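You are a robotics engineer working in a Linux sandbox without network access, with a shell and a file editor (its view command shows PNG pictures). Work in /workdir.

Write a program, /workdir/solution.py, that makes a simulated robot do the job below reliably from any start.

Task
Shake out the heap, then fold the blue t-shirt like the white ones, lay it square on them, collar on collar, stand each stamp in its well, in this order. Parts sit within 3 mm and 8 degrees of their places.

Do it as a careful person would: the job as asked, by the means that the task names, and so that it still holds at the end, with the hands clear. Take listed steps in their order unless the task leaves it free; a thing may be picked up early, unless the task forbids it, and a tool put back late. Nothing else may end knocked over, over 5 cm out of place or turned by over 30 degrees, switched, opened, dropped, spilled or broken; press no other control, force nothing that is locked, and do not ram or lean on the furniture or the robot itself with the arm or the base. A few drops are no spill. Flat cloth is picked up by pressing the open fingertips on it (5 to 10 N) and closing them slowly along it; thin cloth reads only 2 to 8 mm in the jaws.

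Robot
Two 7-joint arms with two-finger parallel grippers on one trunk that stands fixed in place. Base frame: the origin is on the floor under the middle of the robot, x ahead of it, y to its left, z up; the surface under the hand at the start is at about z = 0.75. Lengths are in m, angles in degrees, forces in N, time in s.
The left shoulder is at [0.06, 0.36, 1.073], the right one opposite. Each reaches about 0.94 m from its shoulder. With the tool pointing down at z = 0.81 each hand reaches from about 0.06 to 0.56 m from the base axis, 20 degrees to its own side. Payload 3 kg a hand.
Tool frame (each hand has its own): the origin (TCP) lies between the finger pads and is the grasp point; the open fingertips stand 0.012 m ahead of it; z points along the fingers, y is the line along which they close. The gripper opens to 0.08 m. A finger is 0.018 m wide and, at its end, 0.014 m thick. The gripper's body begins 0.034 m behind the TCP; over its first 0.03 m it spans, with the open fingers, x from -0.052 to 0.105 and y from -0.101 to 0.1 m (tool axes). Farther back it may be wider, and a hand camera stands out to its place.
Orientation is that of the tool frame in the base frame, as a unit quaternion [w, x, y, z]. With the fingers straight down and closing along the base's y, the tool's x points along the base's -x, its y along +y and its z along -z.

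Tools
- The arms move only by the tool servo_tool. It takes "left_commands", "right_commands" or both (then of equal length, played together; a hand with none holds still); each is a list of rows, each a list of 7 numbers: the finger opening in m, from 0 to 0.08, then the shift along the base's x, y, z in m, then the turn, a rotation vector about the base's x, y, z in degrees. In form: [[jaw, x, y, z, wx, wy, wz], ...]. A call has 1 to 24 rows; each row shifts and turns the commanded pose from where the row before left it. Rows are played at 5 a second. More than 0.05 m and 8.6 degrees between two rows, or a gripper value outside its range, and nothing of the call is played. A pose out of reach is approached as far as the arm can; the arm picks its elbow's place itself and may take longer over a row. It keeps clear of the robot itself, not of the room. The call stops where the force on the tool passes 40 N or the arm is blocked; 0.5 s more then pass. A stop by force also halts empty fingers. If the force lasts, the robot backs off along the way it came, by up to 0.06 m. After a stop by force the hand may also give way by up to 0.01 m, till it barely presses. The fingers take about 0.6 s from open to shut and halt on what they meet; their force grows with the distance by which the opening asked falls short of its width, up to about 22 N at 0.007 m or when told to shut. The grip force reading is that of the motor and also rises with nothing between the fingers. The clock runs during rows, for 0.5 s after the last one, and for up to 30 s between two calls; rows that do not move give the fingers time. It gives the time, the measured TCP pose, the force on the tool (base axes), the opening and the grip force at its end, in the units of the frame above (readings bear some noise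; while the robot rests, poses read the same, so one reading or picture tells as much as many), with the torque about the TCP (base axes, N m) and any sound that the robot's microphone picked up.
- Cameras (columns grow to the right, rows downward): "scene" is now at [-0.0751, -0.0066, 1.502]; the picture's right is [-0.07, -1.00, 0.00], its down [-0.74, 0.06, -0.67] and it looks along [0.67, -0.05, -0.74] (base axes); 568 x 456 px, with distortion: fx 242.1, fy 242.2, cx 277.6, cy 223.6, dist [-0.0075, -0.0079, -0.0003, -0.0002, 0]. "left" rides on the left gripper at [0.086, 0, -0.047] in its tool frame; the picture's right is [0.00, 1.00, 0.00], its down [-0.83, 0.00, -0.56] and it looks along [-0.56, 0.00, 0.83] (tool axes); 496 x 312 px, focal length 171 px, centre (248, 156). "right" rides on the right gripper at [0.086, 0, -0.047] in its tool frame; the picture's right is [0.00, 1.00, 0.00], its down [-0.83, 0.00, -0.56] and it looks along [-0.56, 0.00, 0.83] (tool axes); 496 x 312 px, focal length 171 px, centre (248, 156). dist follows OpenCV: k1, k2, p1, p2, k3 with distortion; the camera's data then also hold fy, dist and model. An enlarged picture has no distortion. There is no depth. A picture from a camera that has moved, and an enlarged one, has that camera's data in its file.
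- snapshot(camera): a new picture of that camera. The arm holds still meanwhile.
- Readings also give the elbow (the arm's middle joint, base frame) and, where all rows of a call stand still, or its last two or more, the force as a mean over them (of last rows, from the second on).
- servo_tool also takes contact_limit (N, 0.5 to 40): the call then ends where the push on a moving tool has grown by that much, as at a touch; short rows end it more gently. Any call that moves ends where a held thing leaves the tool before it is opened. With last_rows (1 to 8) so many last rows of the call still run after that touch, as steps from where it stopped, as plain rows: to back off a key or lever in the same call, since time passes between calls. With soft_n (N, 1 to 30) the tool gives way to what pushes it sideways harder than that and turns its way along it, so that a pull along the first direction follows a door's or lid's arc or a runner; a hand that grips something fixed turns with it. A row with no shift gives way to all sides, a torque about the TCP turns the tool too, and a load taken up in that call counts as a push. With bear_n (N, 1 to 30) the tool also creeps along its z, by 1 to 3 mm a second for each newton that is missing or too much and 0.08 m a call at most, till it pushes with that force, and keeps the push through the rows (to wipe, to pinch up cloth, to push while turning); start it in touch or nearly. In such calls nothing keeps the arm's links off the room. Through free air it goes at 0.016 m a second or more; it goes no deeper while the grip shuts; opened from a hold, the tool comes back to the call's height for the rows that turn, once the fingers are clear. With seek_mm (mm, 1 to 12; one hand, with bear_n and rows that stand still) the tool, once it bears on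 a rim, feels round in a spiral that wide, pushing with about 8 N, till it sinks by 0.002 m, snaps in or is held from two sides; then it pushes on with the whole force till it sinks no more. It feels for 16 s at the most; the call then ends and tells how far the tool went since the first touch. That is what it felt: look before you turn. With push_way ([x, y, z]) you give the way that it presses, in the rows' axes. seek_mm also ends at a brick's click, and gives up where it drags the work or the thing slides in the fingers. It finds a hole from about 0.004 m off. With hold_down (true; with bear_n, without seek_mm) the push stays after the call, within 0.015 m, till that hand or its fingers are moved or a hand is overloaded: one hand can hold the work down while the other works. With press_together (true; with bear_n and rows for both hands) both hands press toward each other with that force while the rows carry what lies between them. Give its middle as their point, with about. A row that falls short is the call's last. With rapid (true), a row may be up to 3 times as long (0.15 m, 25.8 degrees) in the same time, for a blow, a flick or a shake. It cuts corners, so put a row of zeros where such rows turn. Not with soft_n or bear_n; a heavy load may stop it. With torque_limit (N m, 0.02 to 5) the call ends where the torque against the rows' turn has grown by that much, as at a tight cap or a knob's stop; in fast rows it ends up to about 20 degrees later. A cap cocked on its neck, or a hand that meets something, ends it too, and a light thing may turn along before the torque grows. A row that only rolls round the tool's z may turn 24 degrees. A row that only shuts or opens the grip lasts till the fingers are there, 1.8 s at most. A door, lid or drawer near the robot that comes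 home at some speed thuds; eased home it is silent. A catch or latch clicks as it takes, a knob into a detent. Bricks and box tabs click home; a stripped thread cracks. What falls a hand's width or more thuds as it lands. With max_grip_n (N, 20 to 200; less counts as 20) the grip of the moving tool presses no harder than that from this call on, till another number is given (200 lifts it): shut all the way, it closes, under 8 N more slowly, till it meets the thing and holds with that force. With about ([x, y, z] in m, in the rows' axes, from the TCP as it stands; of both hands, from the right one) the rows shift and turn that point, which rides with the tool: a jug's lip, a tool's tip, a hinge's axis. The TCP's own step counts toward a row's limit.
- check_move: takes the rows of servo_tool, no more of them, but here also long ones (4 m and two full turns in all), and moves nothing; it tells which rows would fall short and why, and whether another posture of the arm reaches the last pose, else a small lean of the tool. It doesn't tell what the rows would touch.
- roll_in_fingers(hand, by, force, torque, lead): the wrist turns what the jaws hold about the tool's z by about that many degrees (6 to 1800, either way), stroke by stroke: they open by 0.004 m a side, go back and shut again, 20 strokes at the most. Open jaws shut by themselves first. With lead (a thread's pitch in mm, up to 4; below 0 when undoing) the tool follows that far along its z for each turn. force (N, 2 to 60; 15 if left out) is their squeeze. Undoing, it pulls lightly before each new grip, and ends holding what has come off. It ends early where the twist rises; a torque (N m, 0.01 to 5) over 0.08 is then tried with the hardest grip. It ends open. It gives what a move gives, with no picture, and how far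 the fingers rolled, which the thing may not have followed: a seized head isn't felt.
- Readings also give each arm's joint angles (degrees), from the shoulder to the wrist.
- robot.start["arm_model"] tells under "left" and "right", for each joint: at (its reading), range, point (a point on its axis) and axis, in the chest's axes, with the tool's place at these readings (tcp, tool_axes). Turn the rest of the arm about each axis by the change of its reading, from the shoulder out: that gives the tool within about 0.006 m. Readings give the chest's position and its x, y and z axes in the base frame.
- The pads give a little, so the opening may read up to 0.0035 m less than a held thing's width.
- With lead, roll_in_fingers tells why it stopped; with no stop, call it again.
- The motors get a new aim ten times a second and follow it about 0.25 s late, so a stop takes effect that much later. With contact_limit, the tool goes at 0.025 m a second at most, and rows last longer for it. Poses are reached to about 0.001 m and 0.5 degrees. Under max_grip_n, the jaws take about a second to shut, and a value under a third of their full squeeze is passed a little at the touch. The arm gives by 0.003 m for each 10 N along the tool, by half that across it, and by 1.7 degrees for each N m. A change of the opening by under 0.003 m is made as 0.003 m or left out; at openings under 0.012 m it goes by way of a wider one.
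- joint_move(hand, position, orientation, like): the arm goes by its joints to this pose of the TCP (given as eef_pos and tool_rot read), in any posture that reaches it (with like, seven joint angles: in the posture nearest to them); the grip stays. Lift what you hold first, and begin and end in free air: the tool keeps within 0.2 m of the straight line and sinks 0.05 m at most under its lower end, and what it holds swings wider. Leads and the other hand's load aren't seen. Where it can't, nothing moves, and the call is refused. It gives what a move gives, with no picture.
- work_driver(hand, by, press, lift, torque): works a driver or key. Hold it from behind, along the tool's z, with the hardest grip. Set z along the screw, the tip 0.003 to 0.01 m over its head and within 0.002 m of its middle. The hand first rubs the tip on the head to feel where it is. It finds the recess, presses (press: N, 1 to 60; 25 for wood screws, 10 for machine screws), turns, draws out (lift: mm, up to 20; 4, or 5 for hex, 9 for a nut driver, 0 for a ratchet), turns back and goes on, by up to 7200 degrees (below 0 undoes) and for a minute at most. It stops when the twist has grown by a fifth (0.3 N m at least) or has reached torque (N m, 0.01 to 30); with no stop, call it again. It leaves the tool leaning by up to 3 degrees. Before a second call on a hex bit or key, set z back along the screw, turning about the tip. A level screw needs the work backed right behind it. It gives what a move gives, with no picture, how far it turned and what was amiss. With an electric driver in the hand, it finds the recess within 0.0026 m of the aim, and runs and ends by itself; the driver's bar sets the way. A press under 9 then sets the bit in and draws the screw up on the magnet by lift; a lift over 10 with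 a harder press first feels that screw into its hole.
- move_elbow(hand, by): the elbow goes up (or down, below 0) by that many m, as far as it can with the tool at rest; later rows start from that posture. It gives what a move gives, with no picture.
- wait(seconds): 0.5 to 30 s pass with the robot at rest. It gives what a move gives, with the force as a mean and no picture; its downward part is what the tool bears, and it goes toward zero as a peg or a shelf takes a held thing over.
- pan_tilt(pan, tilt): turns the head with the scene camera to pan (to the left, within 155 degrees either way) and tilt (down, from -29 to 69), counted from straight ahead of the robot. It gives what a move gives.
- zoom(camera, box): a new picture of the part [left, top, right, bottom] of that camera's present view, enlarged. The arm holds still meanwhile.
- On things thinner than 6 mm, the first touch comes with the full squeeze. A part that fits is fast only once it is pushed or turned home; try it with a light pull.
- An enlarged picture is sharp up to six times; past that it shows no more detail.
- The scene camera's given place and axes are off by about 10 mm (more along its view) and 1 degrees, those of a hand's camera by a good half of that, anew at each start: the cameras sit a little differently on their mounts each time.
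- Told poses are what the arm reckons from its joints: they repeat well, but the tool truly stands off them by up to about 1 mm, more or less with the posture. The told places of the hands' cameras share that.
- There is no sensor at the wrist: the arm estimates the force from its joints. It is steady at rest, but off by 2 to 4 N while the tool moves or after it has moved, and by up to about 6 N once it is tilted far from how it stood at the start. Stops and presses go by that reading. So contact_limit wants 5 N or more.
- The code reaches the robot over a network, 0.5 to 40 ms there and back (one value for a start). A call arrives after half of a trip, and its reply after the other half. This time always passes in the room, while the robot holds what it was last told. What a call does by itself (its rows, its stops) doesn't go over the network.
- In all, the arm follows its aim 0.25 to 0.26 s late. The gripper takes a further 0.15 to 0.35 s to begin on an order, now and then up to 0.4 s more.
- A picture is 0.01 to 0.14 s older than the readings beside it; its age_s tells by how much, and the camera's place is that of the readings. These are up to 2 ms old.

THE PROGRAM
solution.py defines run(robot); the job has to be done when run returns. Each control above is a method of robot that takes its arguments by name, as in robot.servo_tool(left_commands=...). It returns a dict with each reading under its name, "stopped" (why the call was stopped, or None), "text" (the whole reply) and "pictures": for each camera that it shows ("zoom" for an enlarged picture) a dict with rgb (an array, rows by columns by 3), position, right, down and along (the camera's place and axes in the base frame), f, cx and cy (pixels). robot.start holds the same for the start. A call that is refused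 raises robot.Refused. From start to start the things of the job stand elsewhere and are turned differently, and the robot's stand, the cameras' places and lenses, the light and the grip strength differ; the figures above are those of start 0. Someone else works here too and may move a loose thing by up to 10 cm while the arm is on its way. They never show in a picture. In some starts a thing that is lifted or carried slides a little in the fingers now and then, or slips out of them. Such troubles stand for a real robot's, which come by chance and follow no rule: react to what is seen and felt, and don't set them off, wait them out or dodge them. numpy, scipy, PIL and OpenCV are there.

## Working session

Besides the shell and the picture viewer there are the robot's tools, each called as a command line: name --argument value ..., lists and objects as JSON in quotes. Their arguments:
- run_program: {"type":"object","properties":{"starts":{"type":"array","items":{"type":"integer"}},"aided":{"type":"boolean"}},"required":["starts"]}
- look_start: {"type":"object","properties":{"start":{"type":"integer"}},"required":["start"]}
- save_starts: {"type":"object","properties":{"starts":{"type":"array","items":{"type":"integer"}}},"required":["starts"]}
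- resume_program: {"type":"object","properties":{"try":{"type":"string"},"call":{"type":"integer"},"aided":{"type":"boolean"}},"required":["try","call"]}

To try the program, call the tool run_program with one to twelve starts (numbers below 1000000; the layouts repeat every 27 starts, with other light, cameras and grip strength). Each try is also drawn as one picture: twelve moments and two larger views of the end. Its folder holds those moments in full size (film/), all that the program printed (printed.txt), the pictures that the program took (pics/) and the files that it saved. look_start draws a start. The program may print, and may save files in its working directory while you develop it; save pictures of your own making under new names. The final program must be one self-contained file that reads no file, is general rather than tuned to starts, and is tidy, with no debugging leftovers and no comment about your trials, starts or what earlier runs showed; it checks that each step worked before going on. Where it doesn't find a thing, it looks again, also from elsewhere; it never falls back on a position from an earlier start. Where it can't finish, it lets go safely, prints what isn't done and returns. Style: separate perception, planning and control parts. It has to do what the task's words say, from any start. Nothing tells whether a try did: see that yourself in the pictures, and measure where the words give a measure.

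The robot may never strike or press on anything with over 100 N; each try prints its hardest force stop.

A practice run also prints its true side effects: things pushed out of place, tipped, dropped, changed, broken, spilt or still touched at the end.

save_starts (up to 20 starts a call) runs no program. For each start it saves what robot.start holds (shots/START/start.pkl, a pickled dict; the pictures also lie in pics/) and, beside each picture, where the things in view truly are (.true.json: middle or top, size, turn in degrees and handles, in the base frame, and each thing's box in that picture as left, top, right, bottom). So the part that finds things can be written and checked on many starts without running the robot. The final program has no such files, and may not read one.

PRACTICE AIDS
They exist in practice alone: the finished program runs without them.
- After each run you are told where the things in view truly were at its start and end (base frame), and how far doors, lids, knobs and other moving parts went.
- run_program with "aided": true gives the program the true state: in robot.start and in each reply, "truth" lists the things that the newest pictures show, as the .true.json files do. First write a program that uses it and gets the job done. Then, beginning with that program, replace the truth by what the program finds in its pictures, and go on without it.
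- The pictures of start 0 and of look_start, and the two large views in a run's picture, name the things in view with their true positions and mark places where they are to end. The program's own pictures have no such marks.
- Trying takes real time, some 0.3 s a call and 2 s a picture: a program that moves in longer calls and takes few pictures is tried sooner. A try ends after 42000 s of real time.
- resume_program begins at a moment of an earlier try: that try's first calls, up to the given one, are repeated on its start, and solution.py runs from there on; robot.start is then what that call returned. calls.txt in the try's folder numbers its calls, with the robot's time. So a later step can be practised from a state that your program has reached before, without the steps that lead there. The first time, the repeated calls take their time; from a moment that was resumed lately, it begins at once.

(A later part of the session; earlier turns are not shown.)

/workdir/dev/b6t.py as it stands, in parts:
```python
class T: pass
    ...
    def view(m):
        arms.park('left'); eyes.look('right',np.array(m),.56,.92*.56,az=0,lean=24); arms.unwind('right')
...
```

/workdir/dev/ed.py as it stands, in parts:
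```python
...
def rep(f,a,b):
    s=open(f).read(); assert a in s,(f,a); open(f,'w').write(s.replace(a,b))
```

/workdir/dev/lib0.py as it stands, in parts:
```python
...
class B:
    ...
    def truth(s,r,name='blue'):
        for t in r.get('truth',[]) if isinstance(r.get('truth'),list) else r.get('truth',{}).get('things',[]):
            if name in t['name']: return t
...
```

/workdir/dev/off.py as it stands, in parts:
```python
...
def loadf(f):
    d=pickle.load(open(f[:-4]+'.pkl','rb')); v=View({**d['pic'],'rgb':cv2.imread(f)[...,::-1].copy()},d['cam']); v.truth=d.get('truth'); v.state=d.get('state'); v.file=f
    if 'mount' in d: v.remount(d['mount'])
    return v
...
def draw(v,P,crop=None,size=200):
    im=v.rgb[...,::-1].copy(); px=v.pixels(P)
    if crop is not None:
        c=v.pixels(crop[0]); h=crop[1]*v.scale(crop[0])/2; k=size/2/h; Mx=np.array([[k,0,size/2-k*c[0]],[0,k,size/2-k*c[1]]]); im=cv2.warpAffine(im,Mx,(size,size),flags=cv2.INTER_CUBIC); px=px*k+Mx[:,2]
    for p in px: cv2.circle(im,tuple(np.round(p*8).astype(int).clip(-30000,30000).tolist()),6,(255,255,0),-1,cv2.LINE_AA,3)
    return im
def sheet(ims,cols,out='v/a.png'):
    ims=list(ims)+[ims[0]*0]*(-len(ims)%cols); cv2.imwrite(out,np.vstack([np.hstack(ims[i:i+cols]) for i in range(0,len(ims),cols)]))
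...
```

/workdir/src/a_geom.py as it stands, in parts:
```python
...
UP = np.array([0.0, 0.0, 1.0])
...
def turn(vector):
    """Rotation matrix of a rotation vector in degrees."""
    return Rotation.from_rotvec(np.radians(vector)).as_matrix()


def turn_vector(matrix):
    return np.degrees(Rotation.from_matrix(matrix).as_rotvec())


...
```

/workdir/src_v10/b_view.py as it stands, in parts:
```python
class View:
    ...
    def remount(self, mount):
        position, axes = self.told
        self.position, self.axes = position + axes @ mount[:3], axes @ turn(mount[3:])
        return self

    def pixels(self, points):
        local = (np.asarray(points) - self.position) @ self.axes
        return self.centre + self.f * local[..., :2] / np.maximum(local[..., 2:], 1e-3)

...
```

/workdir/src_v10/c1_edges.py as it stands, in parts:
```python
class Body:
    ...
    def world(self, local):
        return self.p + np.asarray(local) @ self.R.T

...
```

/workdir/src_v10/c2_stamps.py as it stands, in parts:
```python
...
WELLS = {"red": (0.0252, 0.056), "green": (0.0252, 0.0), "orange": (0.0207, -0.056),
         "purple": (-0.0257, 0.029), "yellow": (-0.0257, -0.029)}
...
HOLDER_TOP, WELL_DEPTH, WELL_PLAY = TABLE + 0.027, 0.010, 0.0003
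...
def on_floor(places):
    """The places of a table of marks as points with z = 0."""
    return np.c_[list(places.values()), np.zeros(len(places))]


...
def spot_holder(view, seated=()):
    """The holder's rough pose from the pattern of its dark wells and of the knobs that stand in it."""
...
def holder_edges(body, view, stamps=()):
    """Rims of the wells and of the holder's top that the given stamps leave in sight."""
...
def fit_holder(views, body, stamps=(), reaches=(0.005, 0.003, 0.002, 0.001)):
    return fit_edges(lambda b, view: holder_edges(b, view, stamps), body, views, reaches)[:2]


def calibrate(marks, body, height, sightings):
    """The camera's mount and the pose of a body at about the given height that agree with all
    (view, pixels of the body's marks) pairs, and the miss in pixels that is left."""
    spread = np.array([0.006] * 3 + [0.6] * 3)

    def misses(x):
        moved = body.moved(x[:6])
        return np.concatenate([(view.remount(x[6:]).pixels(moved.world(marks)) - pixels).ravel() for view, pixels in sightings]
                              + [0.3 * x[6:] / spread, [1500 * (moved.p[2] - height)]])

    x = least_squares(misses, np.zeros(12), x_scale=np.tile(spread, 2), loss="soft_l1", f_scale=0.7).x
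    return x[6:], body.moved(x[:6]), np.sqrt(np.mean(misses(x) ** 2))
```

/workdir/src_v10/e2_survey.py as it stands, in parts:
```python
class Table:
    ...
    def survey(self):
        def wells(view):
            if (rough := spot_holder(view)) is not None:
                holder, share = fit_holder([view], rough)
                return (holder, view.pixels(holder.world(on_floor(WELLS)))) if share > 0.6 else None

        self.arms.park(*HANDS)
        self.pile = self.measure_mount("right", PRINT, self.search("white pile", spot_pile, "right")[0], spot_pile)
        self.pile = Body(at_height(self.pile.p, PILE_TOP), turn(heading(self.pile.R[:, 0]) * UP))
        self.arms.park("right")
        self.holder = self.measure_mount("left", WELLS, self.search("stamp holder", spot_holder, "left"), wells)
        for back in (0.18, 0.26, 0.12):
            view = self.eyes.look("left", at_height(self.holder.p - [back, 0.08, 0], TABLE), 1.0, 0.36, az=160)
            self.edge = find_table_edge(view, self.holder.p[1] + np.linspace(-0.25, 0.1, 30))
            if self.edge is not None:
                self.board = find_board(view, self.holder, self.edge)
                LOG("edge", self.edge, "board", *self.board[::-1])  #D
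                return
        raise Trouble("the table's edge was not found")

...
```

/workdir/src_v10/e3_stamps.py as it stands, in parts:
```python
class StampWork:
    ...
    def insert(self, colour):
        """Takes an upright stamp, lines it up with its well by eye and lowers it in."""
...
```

```bash
cd /workdir && grep -n "fit_edges(" src/*.py | cut -c1-160; cat > /tmp/t.py <<'E'
exec(open('dev/off.py').read())
ims=[]
for d,ks in(('44',(9,10,11)),('60',(9,10)),('48',(12,))):
  for k in ks:
    v=loadf(f'runs/027_start{d}/p{k:03d}_measure_mount.png'); r=spot_holder(v); b,s=fit_holder([v],r)
    print(d,k,r.p,b.p,turn_vector(b.R),s)
    for q in (r,b): ims.append(draw(v,q.world(holder_edges(q,v)[0]),(r.p,0.21),400))
sheet(ims,4)
E
python /tmp/t.py
```

```text
src/c1_edges.py:58:def fit_edges(edges, body, views, reaches, mount=None):
src/c2_stamps.py:189:    return fit_edges(lambda b, view: stamp_edges(colour, b, view, holder), body, views, reaches)[:2]
src/c2_stamps.py:223:    return fit_edges(lambda b, view: holder_edges(b, view, stamps), body, views, reaches)[:2]
44 9 [0.5927 0.1158 0.777 ] [0.597  0.1171 0.7707] [-0.2937  0.0168  0.6229] 0.5135794180493792
44 10 [0.6015 0.1217 0.777 ] [0.5981 0.1205 0.7698] [ 0.8355  0.8323 -0.3913] 0.5518775108129392
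44 11 [0.5862 0.1279 0.777 ] [0.5868 0.1268 0.7787] [0.0883 5.6259 0.9147] 0.43288381567486717
60 9 [0.6981 0.1685 0.777 ] [0.697  0.1675 0.7775] [0.0561 2.721  0.0876] 0.5845588798405724
60 10 [0.7046 0.1702 0.777 ] [0.7013 0.1692 0.7701] [ 1.1014 -0.7016 -0.6051] 0.5692710997394383
48 12 [0.5538 0.1255 0.777 ] [0.5534 0.1253 0.7831] [3.6767 5.1164 0.9467] 0.32194035010208033
```

View /workdir/v/a.png

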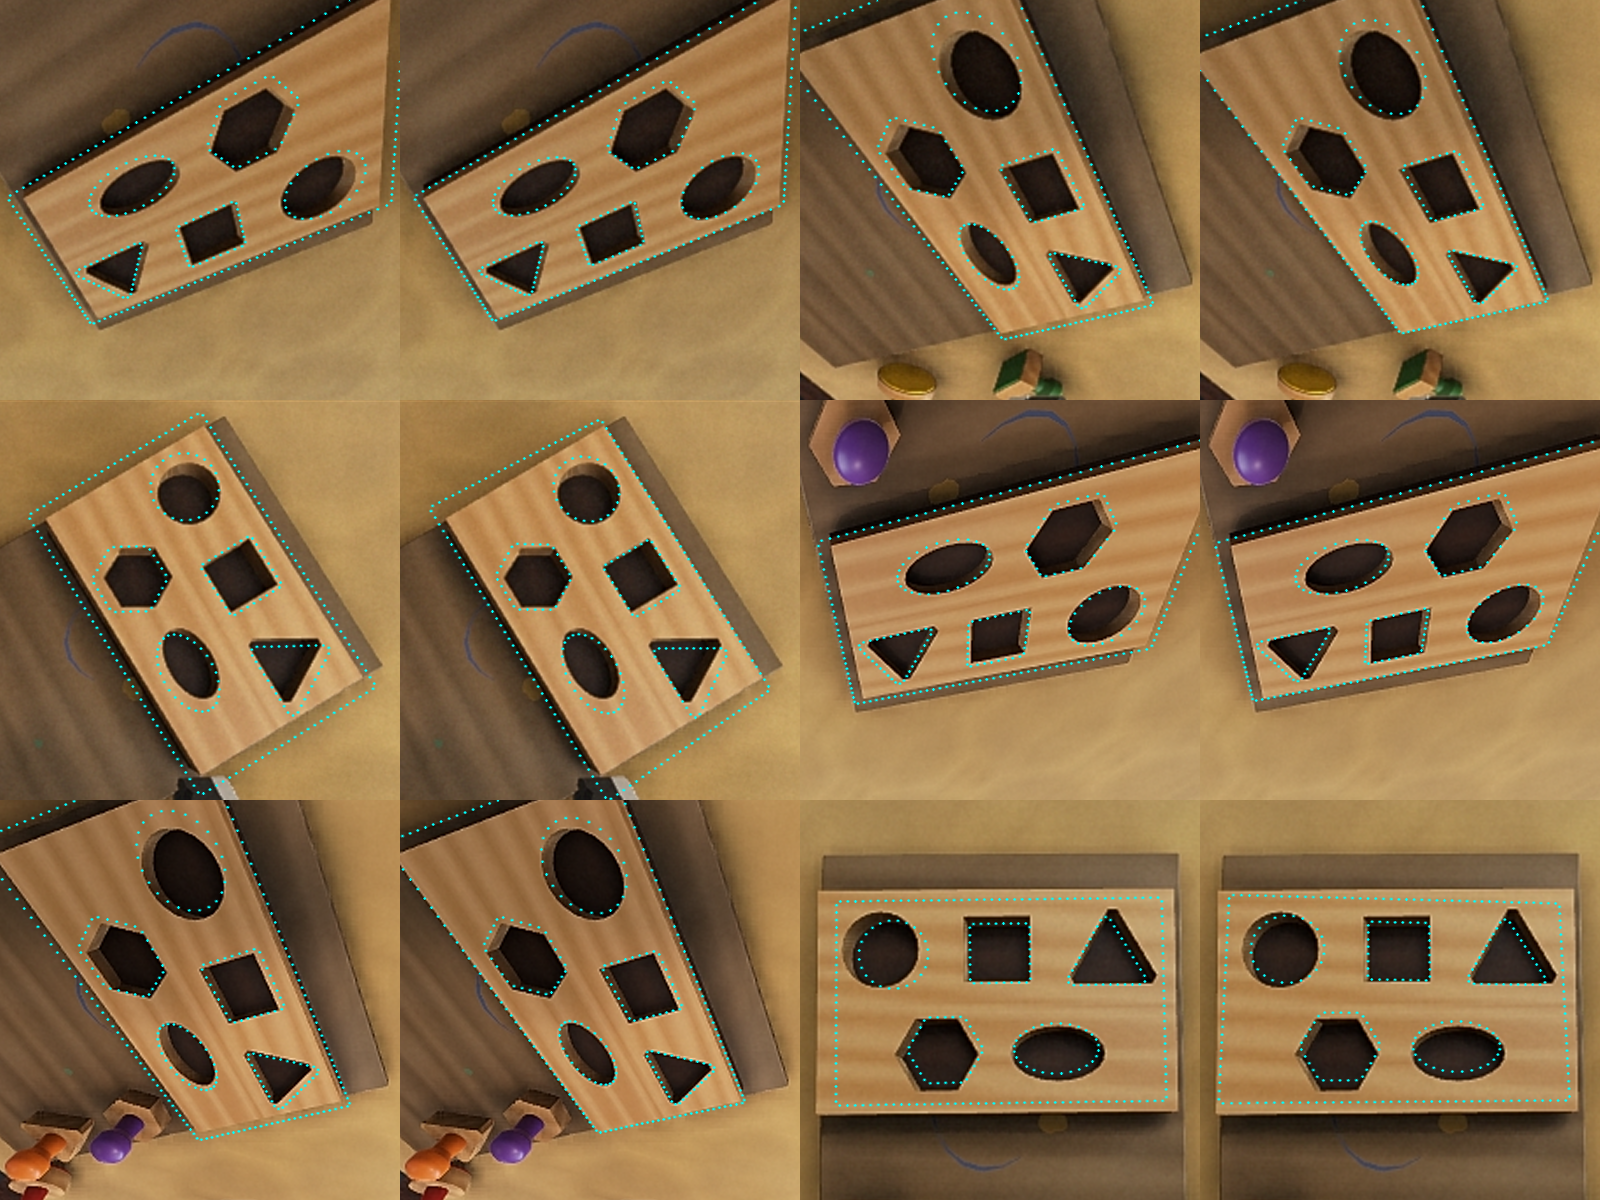

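```bash
cd /workdir && cat src/c3_table.py; cat src/a_geom.py; grep -h "mount right" runs/02[57]*/log.txt | cut -c1-110
```

```text
PRINT = {"red": (-0.0115, 0.0481), "green": (-0.0104, 0.0037), "orange": (-0.0144, -0.0427),
         "purple": (-0.0553, 0.0264), "yellow": (-0.0541, -0.0232)}
PILE_TOP, PILE_LENGTH, PILE_WIDTH = TABLE + 0.042, 0.229, 0.189
BOARD = np.array([0.31, 0.19, 0.009])


def table_mask(view):
    return hue_within(view, 28, 62) & (view.hsv[..., 1] + 0.45 * view.hsv[..., 2] > 0.64)


def spot_pile(view):
    """The top of the white pile, its x toward the collar, and the pixels of the five marks printed on it."""
    white = (view.hsv[..., 1] < 0.16) & (view.hsv[..., 2] > 0.45)
    inside = ndimage.binary_fill_holes(ndimage.binary_opening(white)) & (view.hsv[..., 1] > 0.22)
    marks = [[middle for middle, _ in blobs(view, hue_within(view, *HUES[colour]) & inside, PILE_TOP, 0.0003, 0.002)]
             for colour in PRINT]
    for seen in product(*marks):
        angle, shift = flat_fit(list(PRINT.values()), seen)
        pile = Body(at_height(shift, PILE_TOP), turn(angle * UP))
        if np.abs(pile.world(on_floor(PRINT))[:, :2] - seen).max() < 0.012:
            return pile, view.pixels(np.c_[seen, np.full(5, PILE_TOP)])
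    return None


def pile_outline(pile):
    corners = np.c_[ring(4, PILE_LENGTH / 2 ** 0.5, PILE_WIDTH / 2 ** 0.5, 45), np.zeros(4)]
    return pile.world(np.vstack([corners, outline_points(corners, 0.03)[0]]))


def find_table_edge(view, ys):
    """How far ahead the table begins."""
    xs = np.arange(0.15, 0.65, 0.002)
    pixels = view.pixels(np.stack(np.broadcast_arrays(xs[:, None], ys[None], TABLE), axis=-1))
    covered = (table_mask(view) & (view.hsv[..., 2] > 0.3)).astype(np.float32)
    on = ndimage.binary_opening((sample(covered, pixels) * view.clear(pixels)).mean(axis=1) > 0.25, np.ones(8))
    first = np.argmax(on)
    return xs[first] if on.any() and first > 4 and view.clear(pixels[first - 4]).any() else None


def find_board(view, holder, edge):
    """The corner of the dark board that is nearest to the robot on the side of the shirts."""
    xs, ys = np.arange(edge + 0.006, edge + 0.48, 0.002), holder.p[1] + np.arange(-0.35, 0.3, 0.002)
    colours = sample(view.rgb.astype(np.float32), view.pixels(np.stack(np.broadcast_arrays(xs[:, None], ys, TABLE + 0.005), axis=-1)))
    yellowness = np.log(np.maximum(colours[..., :2].mean(axis=-1) - colours[..., 2], 25))
    along, across = (np.clip(-ndimage.gaussian_filter1d(yellowness, 1.5, axis, order=1), -0.12, 0.12) for axis in (0, 1))
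    length, width = np.round(BOARD[:2] / 0.002).astype(int)
    ends = sliding_window_view(along[:-length] - 0.5 * along[length:], width + 1, axis=1).mean(axis=-1)
    sides = sliding_window_view(across[:, :-width] - 0.5 * across[:, width:], length + 1, axis=0).mean(axis=-1)
    row, column = np.unravel_index(np.argmax(ends + sides), ends.shape)
    return np.array([xs[row], ys[column]])


def is_bare(views, point, radius):
    """Whether some view shows nothing but table around a point."""
    spots = at_height(point, TABLE) + np.vstack([np.c_[ring(16, radius * s), np.zeros(16)] for s in (0.3, 0.65, 1)])
    return any(view.clear(view.pixels(spots)).all()
               and sample(table_mask(view).astype(np.float32), view.pixels(spots)).mean() > 0.95 for view in views)
from contextlib import contextmanager, suppress
from dataclasses import dataclass
from functools import cached_property
from itertools import accumulate, permutations, product

import cv2
import numpy as np
from numpy.lib.stride_tricks import sliding_window_view
from numpy.polynomial import Polynomial
from scipy import ndimage
from scipy.optimize import least_squares
from scipy.spatial.distance import cdist
from scipy.spatial.transform import Rotation
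from scipy.stats import theilslopes

HANDS = ("left", "right")
SIDE = {"left": 1, "right": -1}
SHOULDER = {"left": np.array([0.06, 0.36, 1.073]), "right": np.array([0.06, -0.36, 1.073])}
CAMERA_IN_TOOL = np.array([0.086, 0.0, -0.047])
CAMERA_AXES = np.array([[0.0, 1.0, 0.0], [-0.829, 0.0, -0.559], [-0.559, 0.0, 0.829]]).T
UP = np.array([0.0, 0.0, 1.0])
TABLE = 0.75


def unit(v):
    v = np.asarray(v, float)
    return v / np.maximum(np.linalg.norm(v, axis=-1, keepdims=True), 1e-12)


def turn(vector):
    """Rotation matrix of a rotation vector in degrees."""
    return Rotation.from_rotvec(np.radians(vector)).as_matrix()


def turn_vector(matrix):
    return np.degrees(Rotation.from_matrix(matrix).as_rotvec())


def heading(v):
    return float(np.degrees(np.arctan2(v[1], v[0])))


def direction(angle):
    return np.array([np.cos(np.radians(angle)), np.sin(np.radians(angle))])


def wrap(angle, period=360.0):
    return (angle + period / 2) % period - period / 2


def at_height(point, z):
    return np.array([point[0], point[1], z], float)


class Pose:
    """A hand's pose: az is the heading of its camera's side, lean raises that side, roll tips it sideways.

    With arrays in its fields it stands for many poses at once."""

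    def __init__(self, p, az, lean=0.0, roll=0.0, jaw=0.08):
        self.p, self.az, self.lean, self.roll, self.jaw = np.array(p, float), az, lean, roll, jaw

    @property
    def R(self):
        angles = np.stack(np.broadcast_arrays(self.az, self.roll, -self.lean), axis=-1)
        axes = Rotation.from_euler("ZXY", angles.reshape(-1, 3), degrees=True).as_matrix() * [1, -1, -1]
        return axes.reshape(angles.shape + (3,))

    def but(self, z=None, by=(0, 0, 0), **changes):
        pose = Pose(**{**vars(self), **changes})
        pose.p += by
        if z is not None:
            pose.p[2] = z
        return pose

    def toward(self, other, s):
        mix = lambda a, b: a + (b - a) * s
        return Pose(mix(self.p, other.p), mix(self.az, other.az), mix(self.lean, other.lean),
                    mix(self.roll, other.roll), other.jaw)

    def fitted(self, p, R):
        """The pose at p with orientation R, its heading counted on from this one's."""
        az, roll, lean = Rotation.from_matrix(R * [1, -1, -1]).as_euler("ZXY", degrees=True)
        return Pose(p, self.az + wrap(az - self.az), -lean, roll, self.jaw)
14/22 mount right 5 [3.2 3.7 7.3] [ 0.55 -0.11  0.41] [ 0.7148 -0.5224  0.7885] [-0.2 -1.6 29.4] 0.87
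15/21 mount right 5 [-0.7 10.1 -3.2] [0.48 0.12 0.03] [ 0.6787 -0.4569  0.7883] [ 0.5 -1.7 28.2] 0.96
14/22 mount right 5 [ -0.1   3.2 -12.5] [ 0.63 -0.81  0.37] [ 0.6699 -0.424   0.7884] [-0.1 -2.1 23.4] 0.93
11/19 mount right 4 [-3.2  6.1 -2. ] [ 0.56  0.79 -0.21] [ 0.4977 -0.5895  0.7916] [ 0.4 -1.9 -8.2] 0.41
12/20 mount right 5 [ -0.3   0.6 -11.6] [0.54 0.23 0.29] [ 0.5847 -0.453   0.7887] [ -0.2  -2.4 -24.8] 0.8
13/18 mount right 5 [8.1 3.  3.5] [ 0.73 -0.05 -0.25] [ 0.5867 -0.4923  0.7884] [ 0.1 -1.8  7.1] 0.9
12/18 mount right 5 [3.6 3.4 4.2] [0.9  0.21 0.47] [ 0.5963 -0.5784  0.7879] [ 0.2 -1.7 -9. ] 0.98
13/19 mount right 5 [  0.3   6.  -10.4] [ 0.87  0.36 -0.02] [ 0.5541 -0.5853  0.7883] [-0.1 -1.5  1.1] 0.9
13/19 mount right 5 [-0.6  6.8 -3.6] [ 0.52 -0.25 -0.06] [ 0.5799 -0.4207  0.7882] [-0.1 -1.8  9.9] 0.93
13/20 mount right 5 [-1.   2.9  0. ] [ 0.23 -0.15 -0.33] [ 0.6304 -0.4112  0.7885] [ -0.   -2.8 -24.5] 0.87
13/19 mount right 5 [-7.1  6.8 -2.2] [0.4  0.22 0.49] [ 0.6044 -0.5174  0.7876] [ 0.  -1.2 23.1] 1.01
12/19 mount right 5 [-0.9  0.3 -6.7] [ 1.16 -0.1   0.64] [ 0.6125 -0.5315  0.7883] [ 0.1 -1.4 21.5] 0.9
13/20 mount right 5 [ 5.1  4.9 -3.4] [ 1.21 -0.59  0.38] [ 0.5402 -0.6414  0.7881] [ 0.4 -1.2 26.7] 0.93
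12/19 mount right 5 [ 3.8  1.  -2. ] [ 0.26 -0.11  0.49] [ 0.5715 -0.5877  0.7883] [ 0.4 -1.6 32.5] 0.89
14/19 mount right 5 [ 0.7 -1.3  3.7] [0.54 0.18 0.23] [ 0.6457 -0.4851  0.7882] [ -0.2  -1.9 -11.1] 0.95
14/19 mount right 5 [ 2.3 -2.6  4.9] [0.7  0.65 0.56] [ 0.6276 -0.4342  0.788 ] [ 0.3 -1.8  9.6] 0.97
12/18 mount right 5 [ 1.7  2.  17.7] [0.69 0.18 0.1 ] [ 0.609 -0.552  0.788] [ -0.3  -1.9 -18.9] 1.05
12/18 mount right 5 [ 3.2  0.4 -2.5] [0.46 0.94 0.43] [ 0.5709 -0.5598  0.7864] [ 0.2 -0.8 28. ] 1.3
14/20 mount right 5 [-3.7  2.1 -0.9] [ 1.74 -0.24  0.24] [ 0.714  -0.5213  0.7878] [ 0.5 -1.2 29.1] 0.98
13/19 mount right 5 [ -0.2   5.8 -18.6] [ 0.31  0.48 -0.05] [ 0.5694 -0.4128  0.7889] [  0.1  -3.3 -22.2] 0.86
13/18 mount right 5 [ 5.7  5.3 -0.1] [0.65 0.14 0.87] [ 0.5307 -0.5081  0.7886] [ 0.1 -1.6 21.3] 0.83
12/19 mount right 5 [-5.   0.9 -3.2] [ 0.35  0.52 -0.12] [ 0.4717 -0.6109  0.7872] [ 0.4 -1.2 18.6] 1.12
13/19 mount right 5 [-0.8  6.4  9.4] [0.35 0.46 0.52] [ 0.5855 -0.4537  0.7881] [ -0.1  -2.6 -24.7] 0.96
13/19 mount right 5 [ 0.8  3.5 -3.6] [ 1.1  -0.37 -0.26] [ 0.6039 -0.5172  0.7881] [ 0.2 -1.5 23.2] 0.93
```

```bash
cd /workdir && cat src/c4_shirt.py; cat dev/devhead.py | cut -c1-260
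```

```text
CLOTH = TABLE + 0.005
SHIRT_LENGTH = 0.425
HANGING_DIAGONAL = np.array([(0.25, 0), (0.085, 0.58), (0.115, 0.66), (0.105, 1), (0, 0.94), (-0.19, 0.75), (-0.25, 0)])
HANGING_TOP = 0.09
ON_PILE = PILE_TOP + 0.015
STEP = 0.002


def level_grid(middle, reach, step):
    steps = np.arange(-reach, reach, step)
    return middle + np.stack(np.broadcast_arrays(steps[None], steps[:, None], 0), axis=-1)


def shirt_outline(views, middle, z=CLOTH, reach=0.4, mask=blue_mask):
    """Evenly spaced points round the largest patch near a place that is blue in all views, or None."""
    spots = level_grid(at_height(middle, z), reach, STEP / 2)
    blue = np.ones(spots.shape[:2], bool)
    for view in views:
        pixels = view.pixels(spots)
        blue &= (sample(ndimage.binary_opening(mask(view)).astype(np.float32), pixels) > 0.5) & view.clear(pixels)
    contours = cv2.findContours(blue.astype(np.uint8), cv2.RETR_EXTERNAL, cv2.CHAIN_APPROX_NONE)[0]
    contour = max(contours, key=cv2.contourArea, default=None)
    if contour is None or cv2.contourArea(contour) * (STEP / 2) ** 2 < 0.003:
        return None
    outline = ndimage.gaussian_filter1d(spots[contour[:, 0, 1], contour[:, 0, 0]], 1.5, axis=0, mode="wrap")
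    run = np.cumsum(np.linalg.norm(outline - np.roll(outline, 1, axis=0), axis=1))
    return np.transpose([np.interp(np.arange(0, run[-1], STEP), run, values) for values in outline.T])


def depth_inside(outline, points):
    """How far each point lies inside an outline, seen from above; negative outside."""
    contour = np.float32(outline[:, :2] * 1000)
    return np.array([cv2.pointPolygonTest(contour, (1000 * p[0], 1000 * p[1]), True) for p in points]) / 1000


def corner_at(outline, index):
    """The point at which a corner of the outline is pinched, and the heading from the corner into the cloth."""
    corner = outline[index]
    inward = unit(outline.take(index + np.r_[-14:-7, 8:15], axis=0, mode="wrap").mean(axis=0) - corner)
    if depth_inside(outline, [corner + 0.015 * inward])[0] < 0.002:
        inward = unit(outline.mean(axis=0) - corner)
    return corner + 0.022 * inward, heading(inward)


def cuff_mismatch(outline):
    """For each outline point, how far the shape there is from the upper corner of the left cuff, seen from the back."""
    points, steps = outline[:, :2] @ [1, -1j], np.arange(-36, 15)
    model = STEP * np.where(steps < 0, steps, 1j * steps)
    seen = np.array([np.roll(points, -step) for step in steps])
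    model, seen = model - model.mean(), seen - seen.mean(axis=0)
    return np.sqrt(np.mean(np.abs(seen - np.outer(model, np.exp(1j * np.angle(model.conj() @ seen)))) ** 2, axis=0))


def find_tips(outline, middle):
    """Corners by which the shirt can be picked up; those that are like that cuff and lie far from the middle come first."""
    score = np.linalg.norm(outline - middle, axis=1) - 15 * np.minimum(cuff_mismatch(outline), 0.005)
    peaks = np.nonzero(score == ndimage.maximum_filter1d(score, 25, mode="wrap"))[0]
    return [corner_at(outline, i) for i in sorted(peaks, key=lambda i: -score[i])]


def hanging_spots(left, right):
    """A grid of points, row by row downward, in the upright plane under two points."""
    sideways, down = np.arange(-0.3, 0.3, STEP), np.arange(HANGING_TOP, 0.5, STEP)
    return (left + right) / 2 + sideways[:, None] * unit(left - right) - down[:, None, None] * UP


def hanging_shape(view, spots):
    """The cloth that is seen on a grid of hanging spots."""
    blue = ndimage.binary_fill_holes(sample(blue_mask(view).astype(np.float32), view.pixels(spots)) > 0.5)
    labels = ndimage.label(ndimage.binary_opening(blue, iterations=3))[0]
    return labels == 1 + np.argmax(np.bincount(labels.ravel(), minlength=2)[1:])


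def hangs_square(shape):
    """Whether the shirt hangs with straight sides and a level hem."""
    if shape.any(axis=1).sum() * STEP < 0.15:
        return False
    LOG("    square", shape.any(axis=1).sum(), round(shape.sum() / np.prod(cv2.minAreaRect(np.float32(np.argwhere(shape)))[1]), 2))  #D
    return shape.sum() > 0.82 * np.prod(cv2.minAreaRect(np.float32(np.argwhere(shape)))[1])


def diagonal_match(shape, hem_hand):
    """How like a shape is to the shirt hanging from a corner of the hem in one hand and the far cuff in the other."""
    length = HANGING_TOP + STEP * shape.any(axis=1).sum()
    corners = (HANGING_DIAGONAL * [SIDE[hem_hand], length] - [0, HANGING_TOP]) / STEP + [shape.shape[1] / 2, 0]
    model = cv2.fillPoly(np.zeros(shape.shape, np.uint8), [np.int32(corners)], 1) > 0
    return (model & shape).sum() / (model | shape).sum()


def shows_print(view, spots):
    """Whether the coloured marks of the shirt's front show within a grid of points."""
    blue = sample(blue_mask(view).astype(np.float32), view.pixels(spots)) > 0.5
    marked = hue_within(view, 70, 168) | hue_within(view, 245, 365)
    marked = sample((marked & (view.hsv[..., 1] > 0.25)).astype(np.float32), view.pixels(spots)) > 0.5
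    LOG("    print", (marked & ndimage.binary_closing(blue, iterations=12)).sum())  #D
    return (marked & ndimage.binary_closing(blue, iterations=12)).sum() * STEP ** 2 > 0.0006


def crossings(local, axis, stations):
    """The least and the greatest value of an outline's other coordinate at stations along one axis."""
    distance = np.abs(local[:, axis, None] - stations)
    other = np.where(distance < distance.min(axis=0) + STEP, local[:, 1 - axis, None], np.nan)
    return np.nanmin(other, axis=0), np.nanmax(other, axis=0)


def fit_panel(outline, frame, length, edges):
    """The frame at the near end of cloth whose sides run straight for a length.

    edges tells for one side (1: left, -1: right) or both how far from the frame's axis it lies at a station."""
    for _ in range(3):
        local = frame.local(outline)
        stations = np.linspace(0.04, length, 25)
        seen = dict(zip((-1, 1), crossings(local, 0, local[:, 0].min() + stations)))
        axis = np.mean([seen[side] - side * edge(stations) for side, edge in edges.items()], axis=0)
        slope, middle = theilslopes(axis, stations, method="joint")[:2]
        end = np.median(crossings(local, 1, np.linspace(seen[-1][0] + 0.02, seen[1][0] - 0.02, 15))[0])
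        frame = Body(frame.world([end, middle, 0]), turn(heading([1, slope]) * UP) @ frame.R)
    return frame


def side_edge(outline, frame, side, stations):
    """How far the cloth reaches to one side of the frame's axis at stations along it."""
    return side * crossings(frame.local(outline), 0, stations)[side > 0]


def find_hem(outline):
    """The points at which the left and the right corner of a hem that lies away from the robot are pinched, or None."""
    far = outline[:, 0] > outline[:, 0].max() - 0.14
    left, right = (outline[np.argmax(np.where(far, outline @ [1, side, 0], -np.inf))] for side in (1, -1))
    if 0.27 < np.linalg.norm(left - right) < 0.35 and np.abs(depth_inside(outline, np.linspace(left, right))).max() < 0.02:
        axes = turn((heading(left - right) - 90) * UP)
        return {"left": left - axes @ [0.015, 0.013, 0], "right": right - axes @ [0.015, -0.013, 0]}
    return None


def outline_area(outline):
    return cv2.contourArea(np.float32(outline[:, :2]))


def untidiness(view, outline, pile):
    """The stacked shirt's greatest flaw as a share of what is allowed: edges, size, loose ends, corners or an off middle."""
    local, spots = pile.local(outline)[:, :2], level_grid(at_height(pile.p, ON_PILE), 0.07, STEP)
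    chest_mark = spots[sample((hue_within(view, 80, 168) & (view.hsv[..., 1] > 0.2)).astype(np.float32), view.pixels(spots)) > 0.5]
    if len(chest_mark) < 30:
        return np.inf
    reach = np.array([-local.min(axis=0), local.max(axis=0)])
    over = reach - [PILE_LENGTH / 2, PILE_WIDTH / 2]
    right, left = map(np.percentile, crossings(local, 0, np.linspace(-0.085, 0.075)), (72, 28))
    near = np.median(crossings(local, 1, np.linspace(-0.065, 0.065))[0])
    flaws = (np.abs(over).max() / 0.025, np.abs(over.sum(axis=0)).max() / 0.025,
             max(reach[0, 0] + near, reach[0, 1] + right, reach[1, 1] - left) / 0.015,
             -depth_inside(outline, pile_outline(pile)[:4]).min() / 0.05,
             abs(np.median(pile.local(chest_mark)[:, 1]) - (left + right) / 2) / 0.022)
    LOG("  neat", (1000 * over).round().astype(int).tolist(), "w", round(1000 * (left - right)), np.round(flaws, 2), TRUTH.get("blue t-shirt", {}).get("top_z"))  #D
    return max(flaws)
import time,pickle,sys,traceback
T0=time.time(); KEPT=[0]; TRUTH={}; CLOCK=[0]
def LOG(*a):
    with open('log.txt','a') as f: print(f'{CLOCK[0]:.0f}/{time.time()-T0:.0f}',*a,file=f)
def TEXT(s): return ' '.join(l for l in s.get('text','').split('\n') if not l.startswith(('left_','right_','time','chest','head','stopped')))[:260]
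def STATE(A):
    L=A.state; return ' | '.join(f"{h[0]} {np.round(L[h+'_eef_pos'],3).tolist()} w={L[h+'_width']} F={L[h+'_wrist_force']} q={np.round(L[h+'_joint angles']).astype(int).tolist()}" for h in HANDS)
def KEEP(eyes,cam,pic):
    f=sys._getframe(2)
    while f.f_code.co_name in('look','see','<listcomp>','<lambda>','overviews','top_view'): f=f.f_back
    KEPT[0]+=1; st=eyes.arms.state; n=f'p{KEPT[0]:03d}_{f.f_code.co_name}'; CLOCK[0]=st['time_s']
    for t in st.get('truth') or []:
        if t['name']!='folded white t-shirt' or t['centre'][2]>0.77: TRUTH[t['name']]=t
    cv2.imwrite(n+'.png',pic['rgb'][...,::-1])
    pickle.dump(dict(cam=cam,mount=eyes.mounts[cam],pic={k:v for k,v in pic.items() if k!='rgb'},state={k:v for k,v in st.items() if k not in('pictures','text','truth','arm_model')},truth=dict(TRUTH)),open(n+'.pkl','wb'))
NAME={'red':'round stamp','green':'square stamp','orange':'triangular stamp','purple':'hexagonal stamp','yellow':'oval stamp'}
def TRUE(A,c,b):
    t=TRUTH.get(NAME[c]); return f'p{KEPT[0]} '+(f"true err {((b.world([0,0,.0255])-t['centre'])*1000).round(1)} tilt {t['tilt']}" if t else '')
def NEAR(p):
    t=TRUTH.get('blue t-shirt')
    if not t: return ''
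    d=np.linalg.norm(np.array(t['own_corners'])[:,:2]-p[:2],axis=1); return f'corner {d.argmin()} at {d.min()*1000:.0f}'
```

```bash
cd /workdir && cp -r src src_v11 && cat dev/ed.py && python - <<'E'
import sys; sys.path.insert(0,'dev')
from ed import *
rep('src/c2_stamps.py','''def calibrate(marks''','''def sight_holder(view):
    """The holder and the pixels of its wells, from a camera whose place along its view is not known yet."""
    best, most = None, 0.7
    for shift in np.linspace(-0.03, 0.03, 9):
        if (rough := spot_holder(view.remount(np.r_[shift * UP, np.zeros(3)]))) is not None:
            holder, share = fit_holder([view], rough)
            if share > most:
                best, most = (holder, view.pixels(holder.world(on_floor(WELLS)))), share
    return best


def calibrate(marks''')
rep('src/e2_survey.py','''        def wells(view):
            if (rough := spot_holder(view)) is not None:
                holder, share = fit_holder([view], rough)
                return (holder, view.pixels(holder.world(on_floor(WELLS)))) if share > 0.6 else None

''','')
rep('src/e2_survey.py','"left"), wells)','"left"), sight_holder)')
E
cat > dev/cal.py <<'E'
exec(open('dev/off.py').read()); import time
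rng=np.random.default_rng(0)
for d in sys.argv[1:]:
  V=[loadf(f) for f in sorted(glob.glob(d+'/p0[0-2]*_measure_mount.png'))]; V=[v for v in V if v.camera=='left'][:5]; told=[v.told for v in V]; m0=None
  for trial in range(3):
    if m0 is not None:
        want=np.r_[rng.normal(0,.008,2),(.027,-.027)[trial%2],rng.normal(0,.8,3)]; e=m0-want
        for v,t in zip(V,told): v.told=(t[0]+t[1]@e[:3],t[1]@turn(e[3:]))
    t0=time.time(); S=[(v,sight_holder(v)) for v in V]; S=[(v,s) for v,s in S if s]
    m,b,miss=calibrate(on_floor(WELLS),S[-1][1][0],HOLDER_TOP,[(v,s[1]) for v,s in S])
    T=V[0].truth.get('stamp holder',{}).get('centre',[0,0])
    if m0 is None: m0=m; print(d[5:],len(S),(m[:3]*1000).round(1),m[3:].round(2),'err',((b.p[:2]-T[:2])*1000).round(1),round(miss,2),'t',round(time.time()-t0,1),end=' | ')
    else: print(len(S),((m-want)[:3]*1000).round(1),round(miss,2),end=' | ')
  print()
E
time python dev/cal.py runs/027_start*
```

```text
def sub(f,a,b,new):
    s=open(f).read(); i=s.index(a); j=s.index(b,i+1) if b else len(s); open(f,'w').write(s[:i]+new+s[j:])
def rep(f,a,b):
    s=open(f).read(); assert a in s,(f,a); open(f,'w').write(s.replace(a,b))
027_start28 5 [-6.2 -1.3  3.8] [ 0.05  0.36 -0.52] err [ 0.2 -1.2] 0.17 t 1.5 | 5 [ 0.1  0.1 -0. ] 0.24 | 5 [-0.6 -0.9 -0.1] 0.26 | 
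027_start34 5 [ 4.3 -2.8  0.1] [0.29 0.65 0.47] err [-2.  -1.2] 0.21 t 1.4 | 5 [ 0.3 -0.4  0.1] 0.3 | 5 [-0.1  0.4  0. ] 0.28 | 
027_start35 5 [ -2.4   1.1 -12. ] [0.06 0.52 0.08] err [1.3 0.3] 0.2 t 1.3 | 5 [ 0.  -0.2 -0.1] 0.27 | 5 [-0.6  0.7  0.1] 0.26 | 
027_start37 5 [ 4.9  6.8 -2.5] [-0.06 -0.23  0.7 ] err [-1.3  1.1] 0.1 t 1.4 | 5 [-0.1  0.2  0.2] 0.2 | 5 [ 0.6  0.2 -0. ] 0.21 | 
027_start38 5 [ 2.9  0.3 -5. ] [-0.12  0.6   0.07] err [-1.6 -0.2] 0.21 t 1.5 | 5 [0.  0.1 0.1] 0.3 | 5 [ 0.3 -1.5  0.1] 0.32 | 
027_start40 5 [-1.3 -0.3  4.6] [ 0.21 -0.22 -0.44] err [0.7 1.2] 0.1 t 1.4 | 5 [-0.4  0.1  0.1] 0.22 | 5 [-0.5 -0.4 -0. ] 0.21 | 
027_start41 5 [-2.3 -0.3 -0.6] [ 0.25 -0.27 -0.05] err [-1.5  0.1] 0.12 t 1.4 | 5 [ 0.1  0.4 -0.2] 0.25 | 5 [ 0.8 -0.8 -0. ] 0.27 | 
027_start42 5 [-7.2  4.7 -8.4] [-0.15  0.32 -0.07] err [0.6 0.9] 0.13 t 1.3 | 5 [ 0.1  0.2 -0. ] 0.24 | 5 [ 0.  -0.9 -0.2] 0.25 | 
027_start44 5 [  1.6   1.8 -15.2] [0.19 0.04 0.68] err [1.2 0.2] 0.14 t 1.3 | 5 [ 0.1 -0.1  0.1] 0.22 | 5 [-0.5 -0.7 -0. ] 0.23 | 
027_start48 5 [-3.5  1.2 18. ] [-0.48 -0.03  0.6 ] err [-0.1  1.6] 0.2 t 1.2 | 5 [0.3 0.  0. ] 0.25 | 5 [-0.7 -0.4  0.1] 0.26 | 
027_start53 5 [-1.  -0.3 -6. ] [-0.17  0.07  0.13] err [-2.4 -0. ] 0.16 t 1.3 | 5 [ 0.2 -0.   0. ] 0.25 | 5 [-1.  -0.6 -0.6] 0.28 | 
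027_start60 5 [ -0.7  -0.7 -15. ] [-0.47 -0.28 -0.09] err [ 0.4 -1.4] 0.13 t 1.2 | 5 [-0.1  0.1  0. ] 0.2 | 5 [ 0.4 -1.   0.2] 0.23 | 
real	0m40.698s
user	0m39.588s
sys	0m0.734s
```

```bash
cd /workdir && sed -n 1,28p runs/027_start48/log.txt | cut -c1-330; echo ...; awk -F/ '$1>=975' runs/027_start48/log.txt | cut -c1-300 | sed -n 1,60p
```

```text
12/19 mount right 5 [-5.   0.9 -3.2] [ 0.35  0.52 -0.12] [ 0.4717 -0.6109  0.7872] [ 0.4 -1.2 18.6] 1.12
24/36 mount left 4 [-2.8 -2.  16.2] [-1.38 -0.1   0.48] [0.5459 0.1281 0.7767] [-0.7  0.6 -0. ] 0.69
24/36    unwind left [ 22.   1.  11. 149. -94.  19. -58.] [0.44 0.09 0.9 ]
27/38    swing left None [-16.  -6.  48. 151. -83.  15. -68.] 0.0008
30/42 edge 0.27400000000000013 board 0.03006107530586538 0.3240000000000002
36/51   inspect red [0.3372 0.0201 0.7552] 16 0.99 p17 true err [1.3 3.1 0.7] tilt 17
40/56   inspect green [0.4324 0.1945 0.7599] 1 0.99 p19 true err [0.5 2.9 1.4] tilt 0
44/61   inspect orange [0.3489 0.0837 0.7599] 1 0.95 p21 true err [ 1.9 -1.8  1.4] tilt 0
47/66   inspect purple [0.4136 0.0243 0.7548] 18 0.98 p23 true err [ 0.7  2.4 -1. ] tilt 20
50/72   inspect yellow [0.4118 0.1203 0.7597] 1 0.97 p25 true err [0.9 2.8 1.2] tilt 0
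52/78   take orange grasp [90. -1.  0.] put [83. -0.  0.] [0.474 0.275 0.792]
55/80     over 0.95 [0.2 1.9 0.3]
61/87    !! 13 14 0.001 stopped in row 14 (left hand): the held thing left the tool; the commanded pose  left joints allow a turn about the tool's z of: [170.0, -250.0] l [0.473, 0.275, 0.816] w=0.0 F=[1.7, -0.4, 0.1] q=[-23, 14, 30, 151, -21, 18, -70] | r [0.671, -0.6, 1.059] w=0.08 F=[-1.5, 0.9, 0.9] q=[-8, 20, -15, 94, 6, 67,
61/87 TROUBLE a hand could not follow its path
76/108   inspect orange [0.4781 0.2767 0.765 ] 96 0.91 p35 true err [ 0.5  2.5 -4.5] tilt 96
78/113   take yellow grasp [90. -1.  0.] put [89. -0.  0.] [0.404 0.275 0.792]
81/115     over 1.0 [0.1 1.5 0.2]
86/122     carried 0.859 0.0194 23.2
92/131   inspect yellow [0.4045 0.2747 0.7503] 1 0.95 p39 true err [ 0.5  2.2 -0.2] tilt 0
94/136   take red grasp [90.  1.  0.] put [ 81. -15.   0.] [0.614 0.275 0.792]
97/139     over 0.99 [-0.1  1.7  0.4]
104/147     carried 0.839 0.0194 22.8
110/157   inspect red [0.6134 0.2747 0.7497] 1 0.65 p43 true err [ 0.5  2.1 -0.8] tilt 0
112/161   take purple grasp [90.  3.  0.] put [101. -15.   0.] [0.684 0.275 0.792]
115/164     over 1.0 [0.6 1.5 1.4]
121/172     carried 0.829 0.0194 22.9
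127/180   inspect purple [0.6843 0.2761 0.7505] 1 0.93 p47 true err [ 0.3  2.6 -0. ] tilt 0
127/180 CLEARED
...
977/7620   inspect red [0.6133 0.2747 0.7499] 1 0.98 p107 true err [ 0.2  2.  -0.6] tilt 0
977/7623   take red grasp [105.  -1.  -0.] put [103.  -1.  -0.] [0.571 0.186 0.819]
980/7624     over 0.97 [-0.   2.5  0.8]
984/7630     carried 0.843 0.0194 22.8
984/7630     in hand 0.79 [ 3.1   0.4  -1.95] [ 2.8 -0.2  4.3]
984/7631     holder 0.87 [-0.37  1.96  0.39] [-0.1  0.3  0. ]
986/7634     in hand 0.8 [ 0.   -0.19 -0.07] [0.1 0.2 0.2]
986/7635     holder 0.78 [-1.12  2.38  0.48] [-0.1  0.2 -0.1]
989/7639     depth 9.5 [ 1.1 -2.   1.5]
993/7644   holder [0.546  0.1287 0.7772] [-1.2 -0.7 -0. ] 0.88
993/7644     seated? red 0.94 [ -0.2   0.6 -10.7] 1
996/7648   inspect green [0.4324 0.1945 0.7599] 1 0.96 p116 true err [0.3 2.9 1.4] tilt 0
996/7649   take green grasp [105.  -1.   0.] put [107.  -1.  -0.] [0.571 0.13  0.818]
998/7651     over 0.98 [-0.3  2.   0.5]
1003/7656     carried 0.842 0.0194 22.8
1003/7656     in hand 0.8 [ 3.32  0.97 -0.86] [2.1 0.3 1.1]
1003/7657     holder 0.97 [-0.5   2.03  0.92] [-0.   0.2 -0.1]
1005/7660     in hand 0.77 [ 0.04  0.36 -0.33] [ 0.2  0.1 -0.1]
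1005/7660     holder 0.91 [-0.49  2.39  0.71] [-0.1  0.1 -0.2]
1008/7665     depth 9.0 [ 1.2 -0.5  1. ]
1012/7670   holder [0.5462 0.1285 0.7777] [-1.2 -0.1 -0.1] 0.97
1012/7670     seated? green 0.92 [ -0.4  -0.8 -10.6] 1
1012/7671     seated? red 0.93 [ -0.4   0.3 -10.5] 1
1015/7675   inspect purple [0.6846 0.2758 0.7507] 1 0.96 p125 true err [0.6 2.2 0.2] tilt 0
1015/7676   take purple grasp [105.  -1.   0.] put [103.  -1.   0.] [0.52  0.158 0.818]
1018/7678     over 0.99 [-1.3  1.9 -0.2]
1022/7685     carried 0.872 0.0194 23.6
1022/7685     in hand 0.36 [ 1.49 -0.23  1.4 ] [4.1 1.3 0.1]
1022/7685     in hand 0.96 [2.95 0.1  4.19] [4.5 0.2 2.2]
1022/7686     holder 0.85 [-0.02  2.47  0.47] [-0.  -0.  -0.1]
1024/7690     in hand 0.82 [-0.31  0.09  0.34] [-0.  -0.1  0. ]
1024/7690     holder 0.84 [-0.62  2.68  2.59] [-0.6  1.1 -0.3]
1028/7697     depth 9.4 [ 1.6  0.2 -0.1]
1033/7702   holder [0.5461 0.1284 0.7773] [-1.2 -0.2 -0. ] 0.95
1033/7702     seated? green 0.91 [ -0.2  -0.9 -10.5] 0
1033/7703     seated? purple 0.88 [ -0.3   0.  -10.2] 0
1033/7703     seated? red 0.87 [ -0.3   0.2 -10.7] 1
1036/7708   inspect yellow [0.4048 0.2745 0.7512] 1 0.79 p134 true err [0.4 1.9 0.6] tilt 0
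1036/7709   take yellow grasp [120.  -1.  -0.] put [60. -1. -1.] [0.52  0.1   0.819]
1038/7710     over 0.98 [-0.9  2.1 -0.2]
1043/7718     carried 0.853 0.0194 23.0
1043/7718     in hand 0.82 [ 3.3  -1.1  -0.95] [ 5.6 -2.   0.2]
1043/7719     holder 0.98 [ 2.06  1.45 -0.19] [ 0.3  1.1 -0.1]
1044/7721     in hand 0.8 [ 0.28 -0.07  0.06] [ 0.2 -0.2  0.1]
1044/7722     holder 0.99 [2.33 1.94 0.21] [ 0.2  1.  -0.2]
1046/7725     depth 9.8 [ 2.  -0.2  0.5]
1051/7731   holder [0.547  0.1283 0.7774] [-1.  1. -0.] 1.0
1051/7732     seated? green 0.92 [ -0.6  -0.6 -10.2] 1
1051/7732     seated? purple 0.89 [  0.   -0.3 -10. ] 1
1051/7732     seated? red 0.92 [-0.5  0.2 -9.8] 0
1051/7732     seated? yellow 0.92 [-0.4  0.1 -9.8] 0
1054/7736   inspect orange [0.4785 0.2768 0.7651] 96 0.91 p143 true err [ 1.   2.7 -4.6] tilt 96
1056/7739   take orange grasp [114.  37.   0.] put [121. -36.   0.] [0.542 0.279 0.795]
1058/7741     over 0.96 [-0.8  1.3  3.5]
1059/7744    !! 0 5 0.017 stopped in row 5 (left hand): the force on the tool passed its limit at 47 N (th left joints allow a turn about the tool's z of: [200.0, -200.0] stops so far: 1, the hardest at 47 N l [0.501, 0.242, 0.781] w=0.036 F=[-0.8, -0.7, 2.7] q=[22, 28, -1, 127, -27, 51, -23] | r [0
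1059/7744 TROUBLE a hand could not follow its path
1065/7752   inspect orange [0.4773 0.2775 0.7647] 95 0.96 p147 true err [-0.1  3.5 -4.7] tilt 96
1067/7755   take orange grasp [115.  37.   0.] put [120. -36.   0.] [0.542 0.279 0.795]
1069/7757     over 0.96 [0.6 0.6 3.4]
1071/7760    !! 3 5 0.006 stopped in row 5 (left hand): the force on the tool passed its limit at 80 N (th left joints allow a turn about the tool's z of: [200.0, -200.0] stops so far: 2, the hardest at 80 N l [0.497, 0.241, 0.769] w=0.0357 F=[-0.1, -2.5, 3.1] q=[21, 31, 1, 125, -29, 55, -20] | r [0
```

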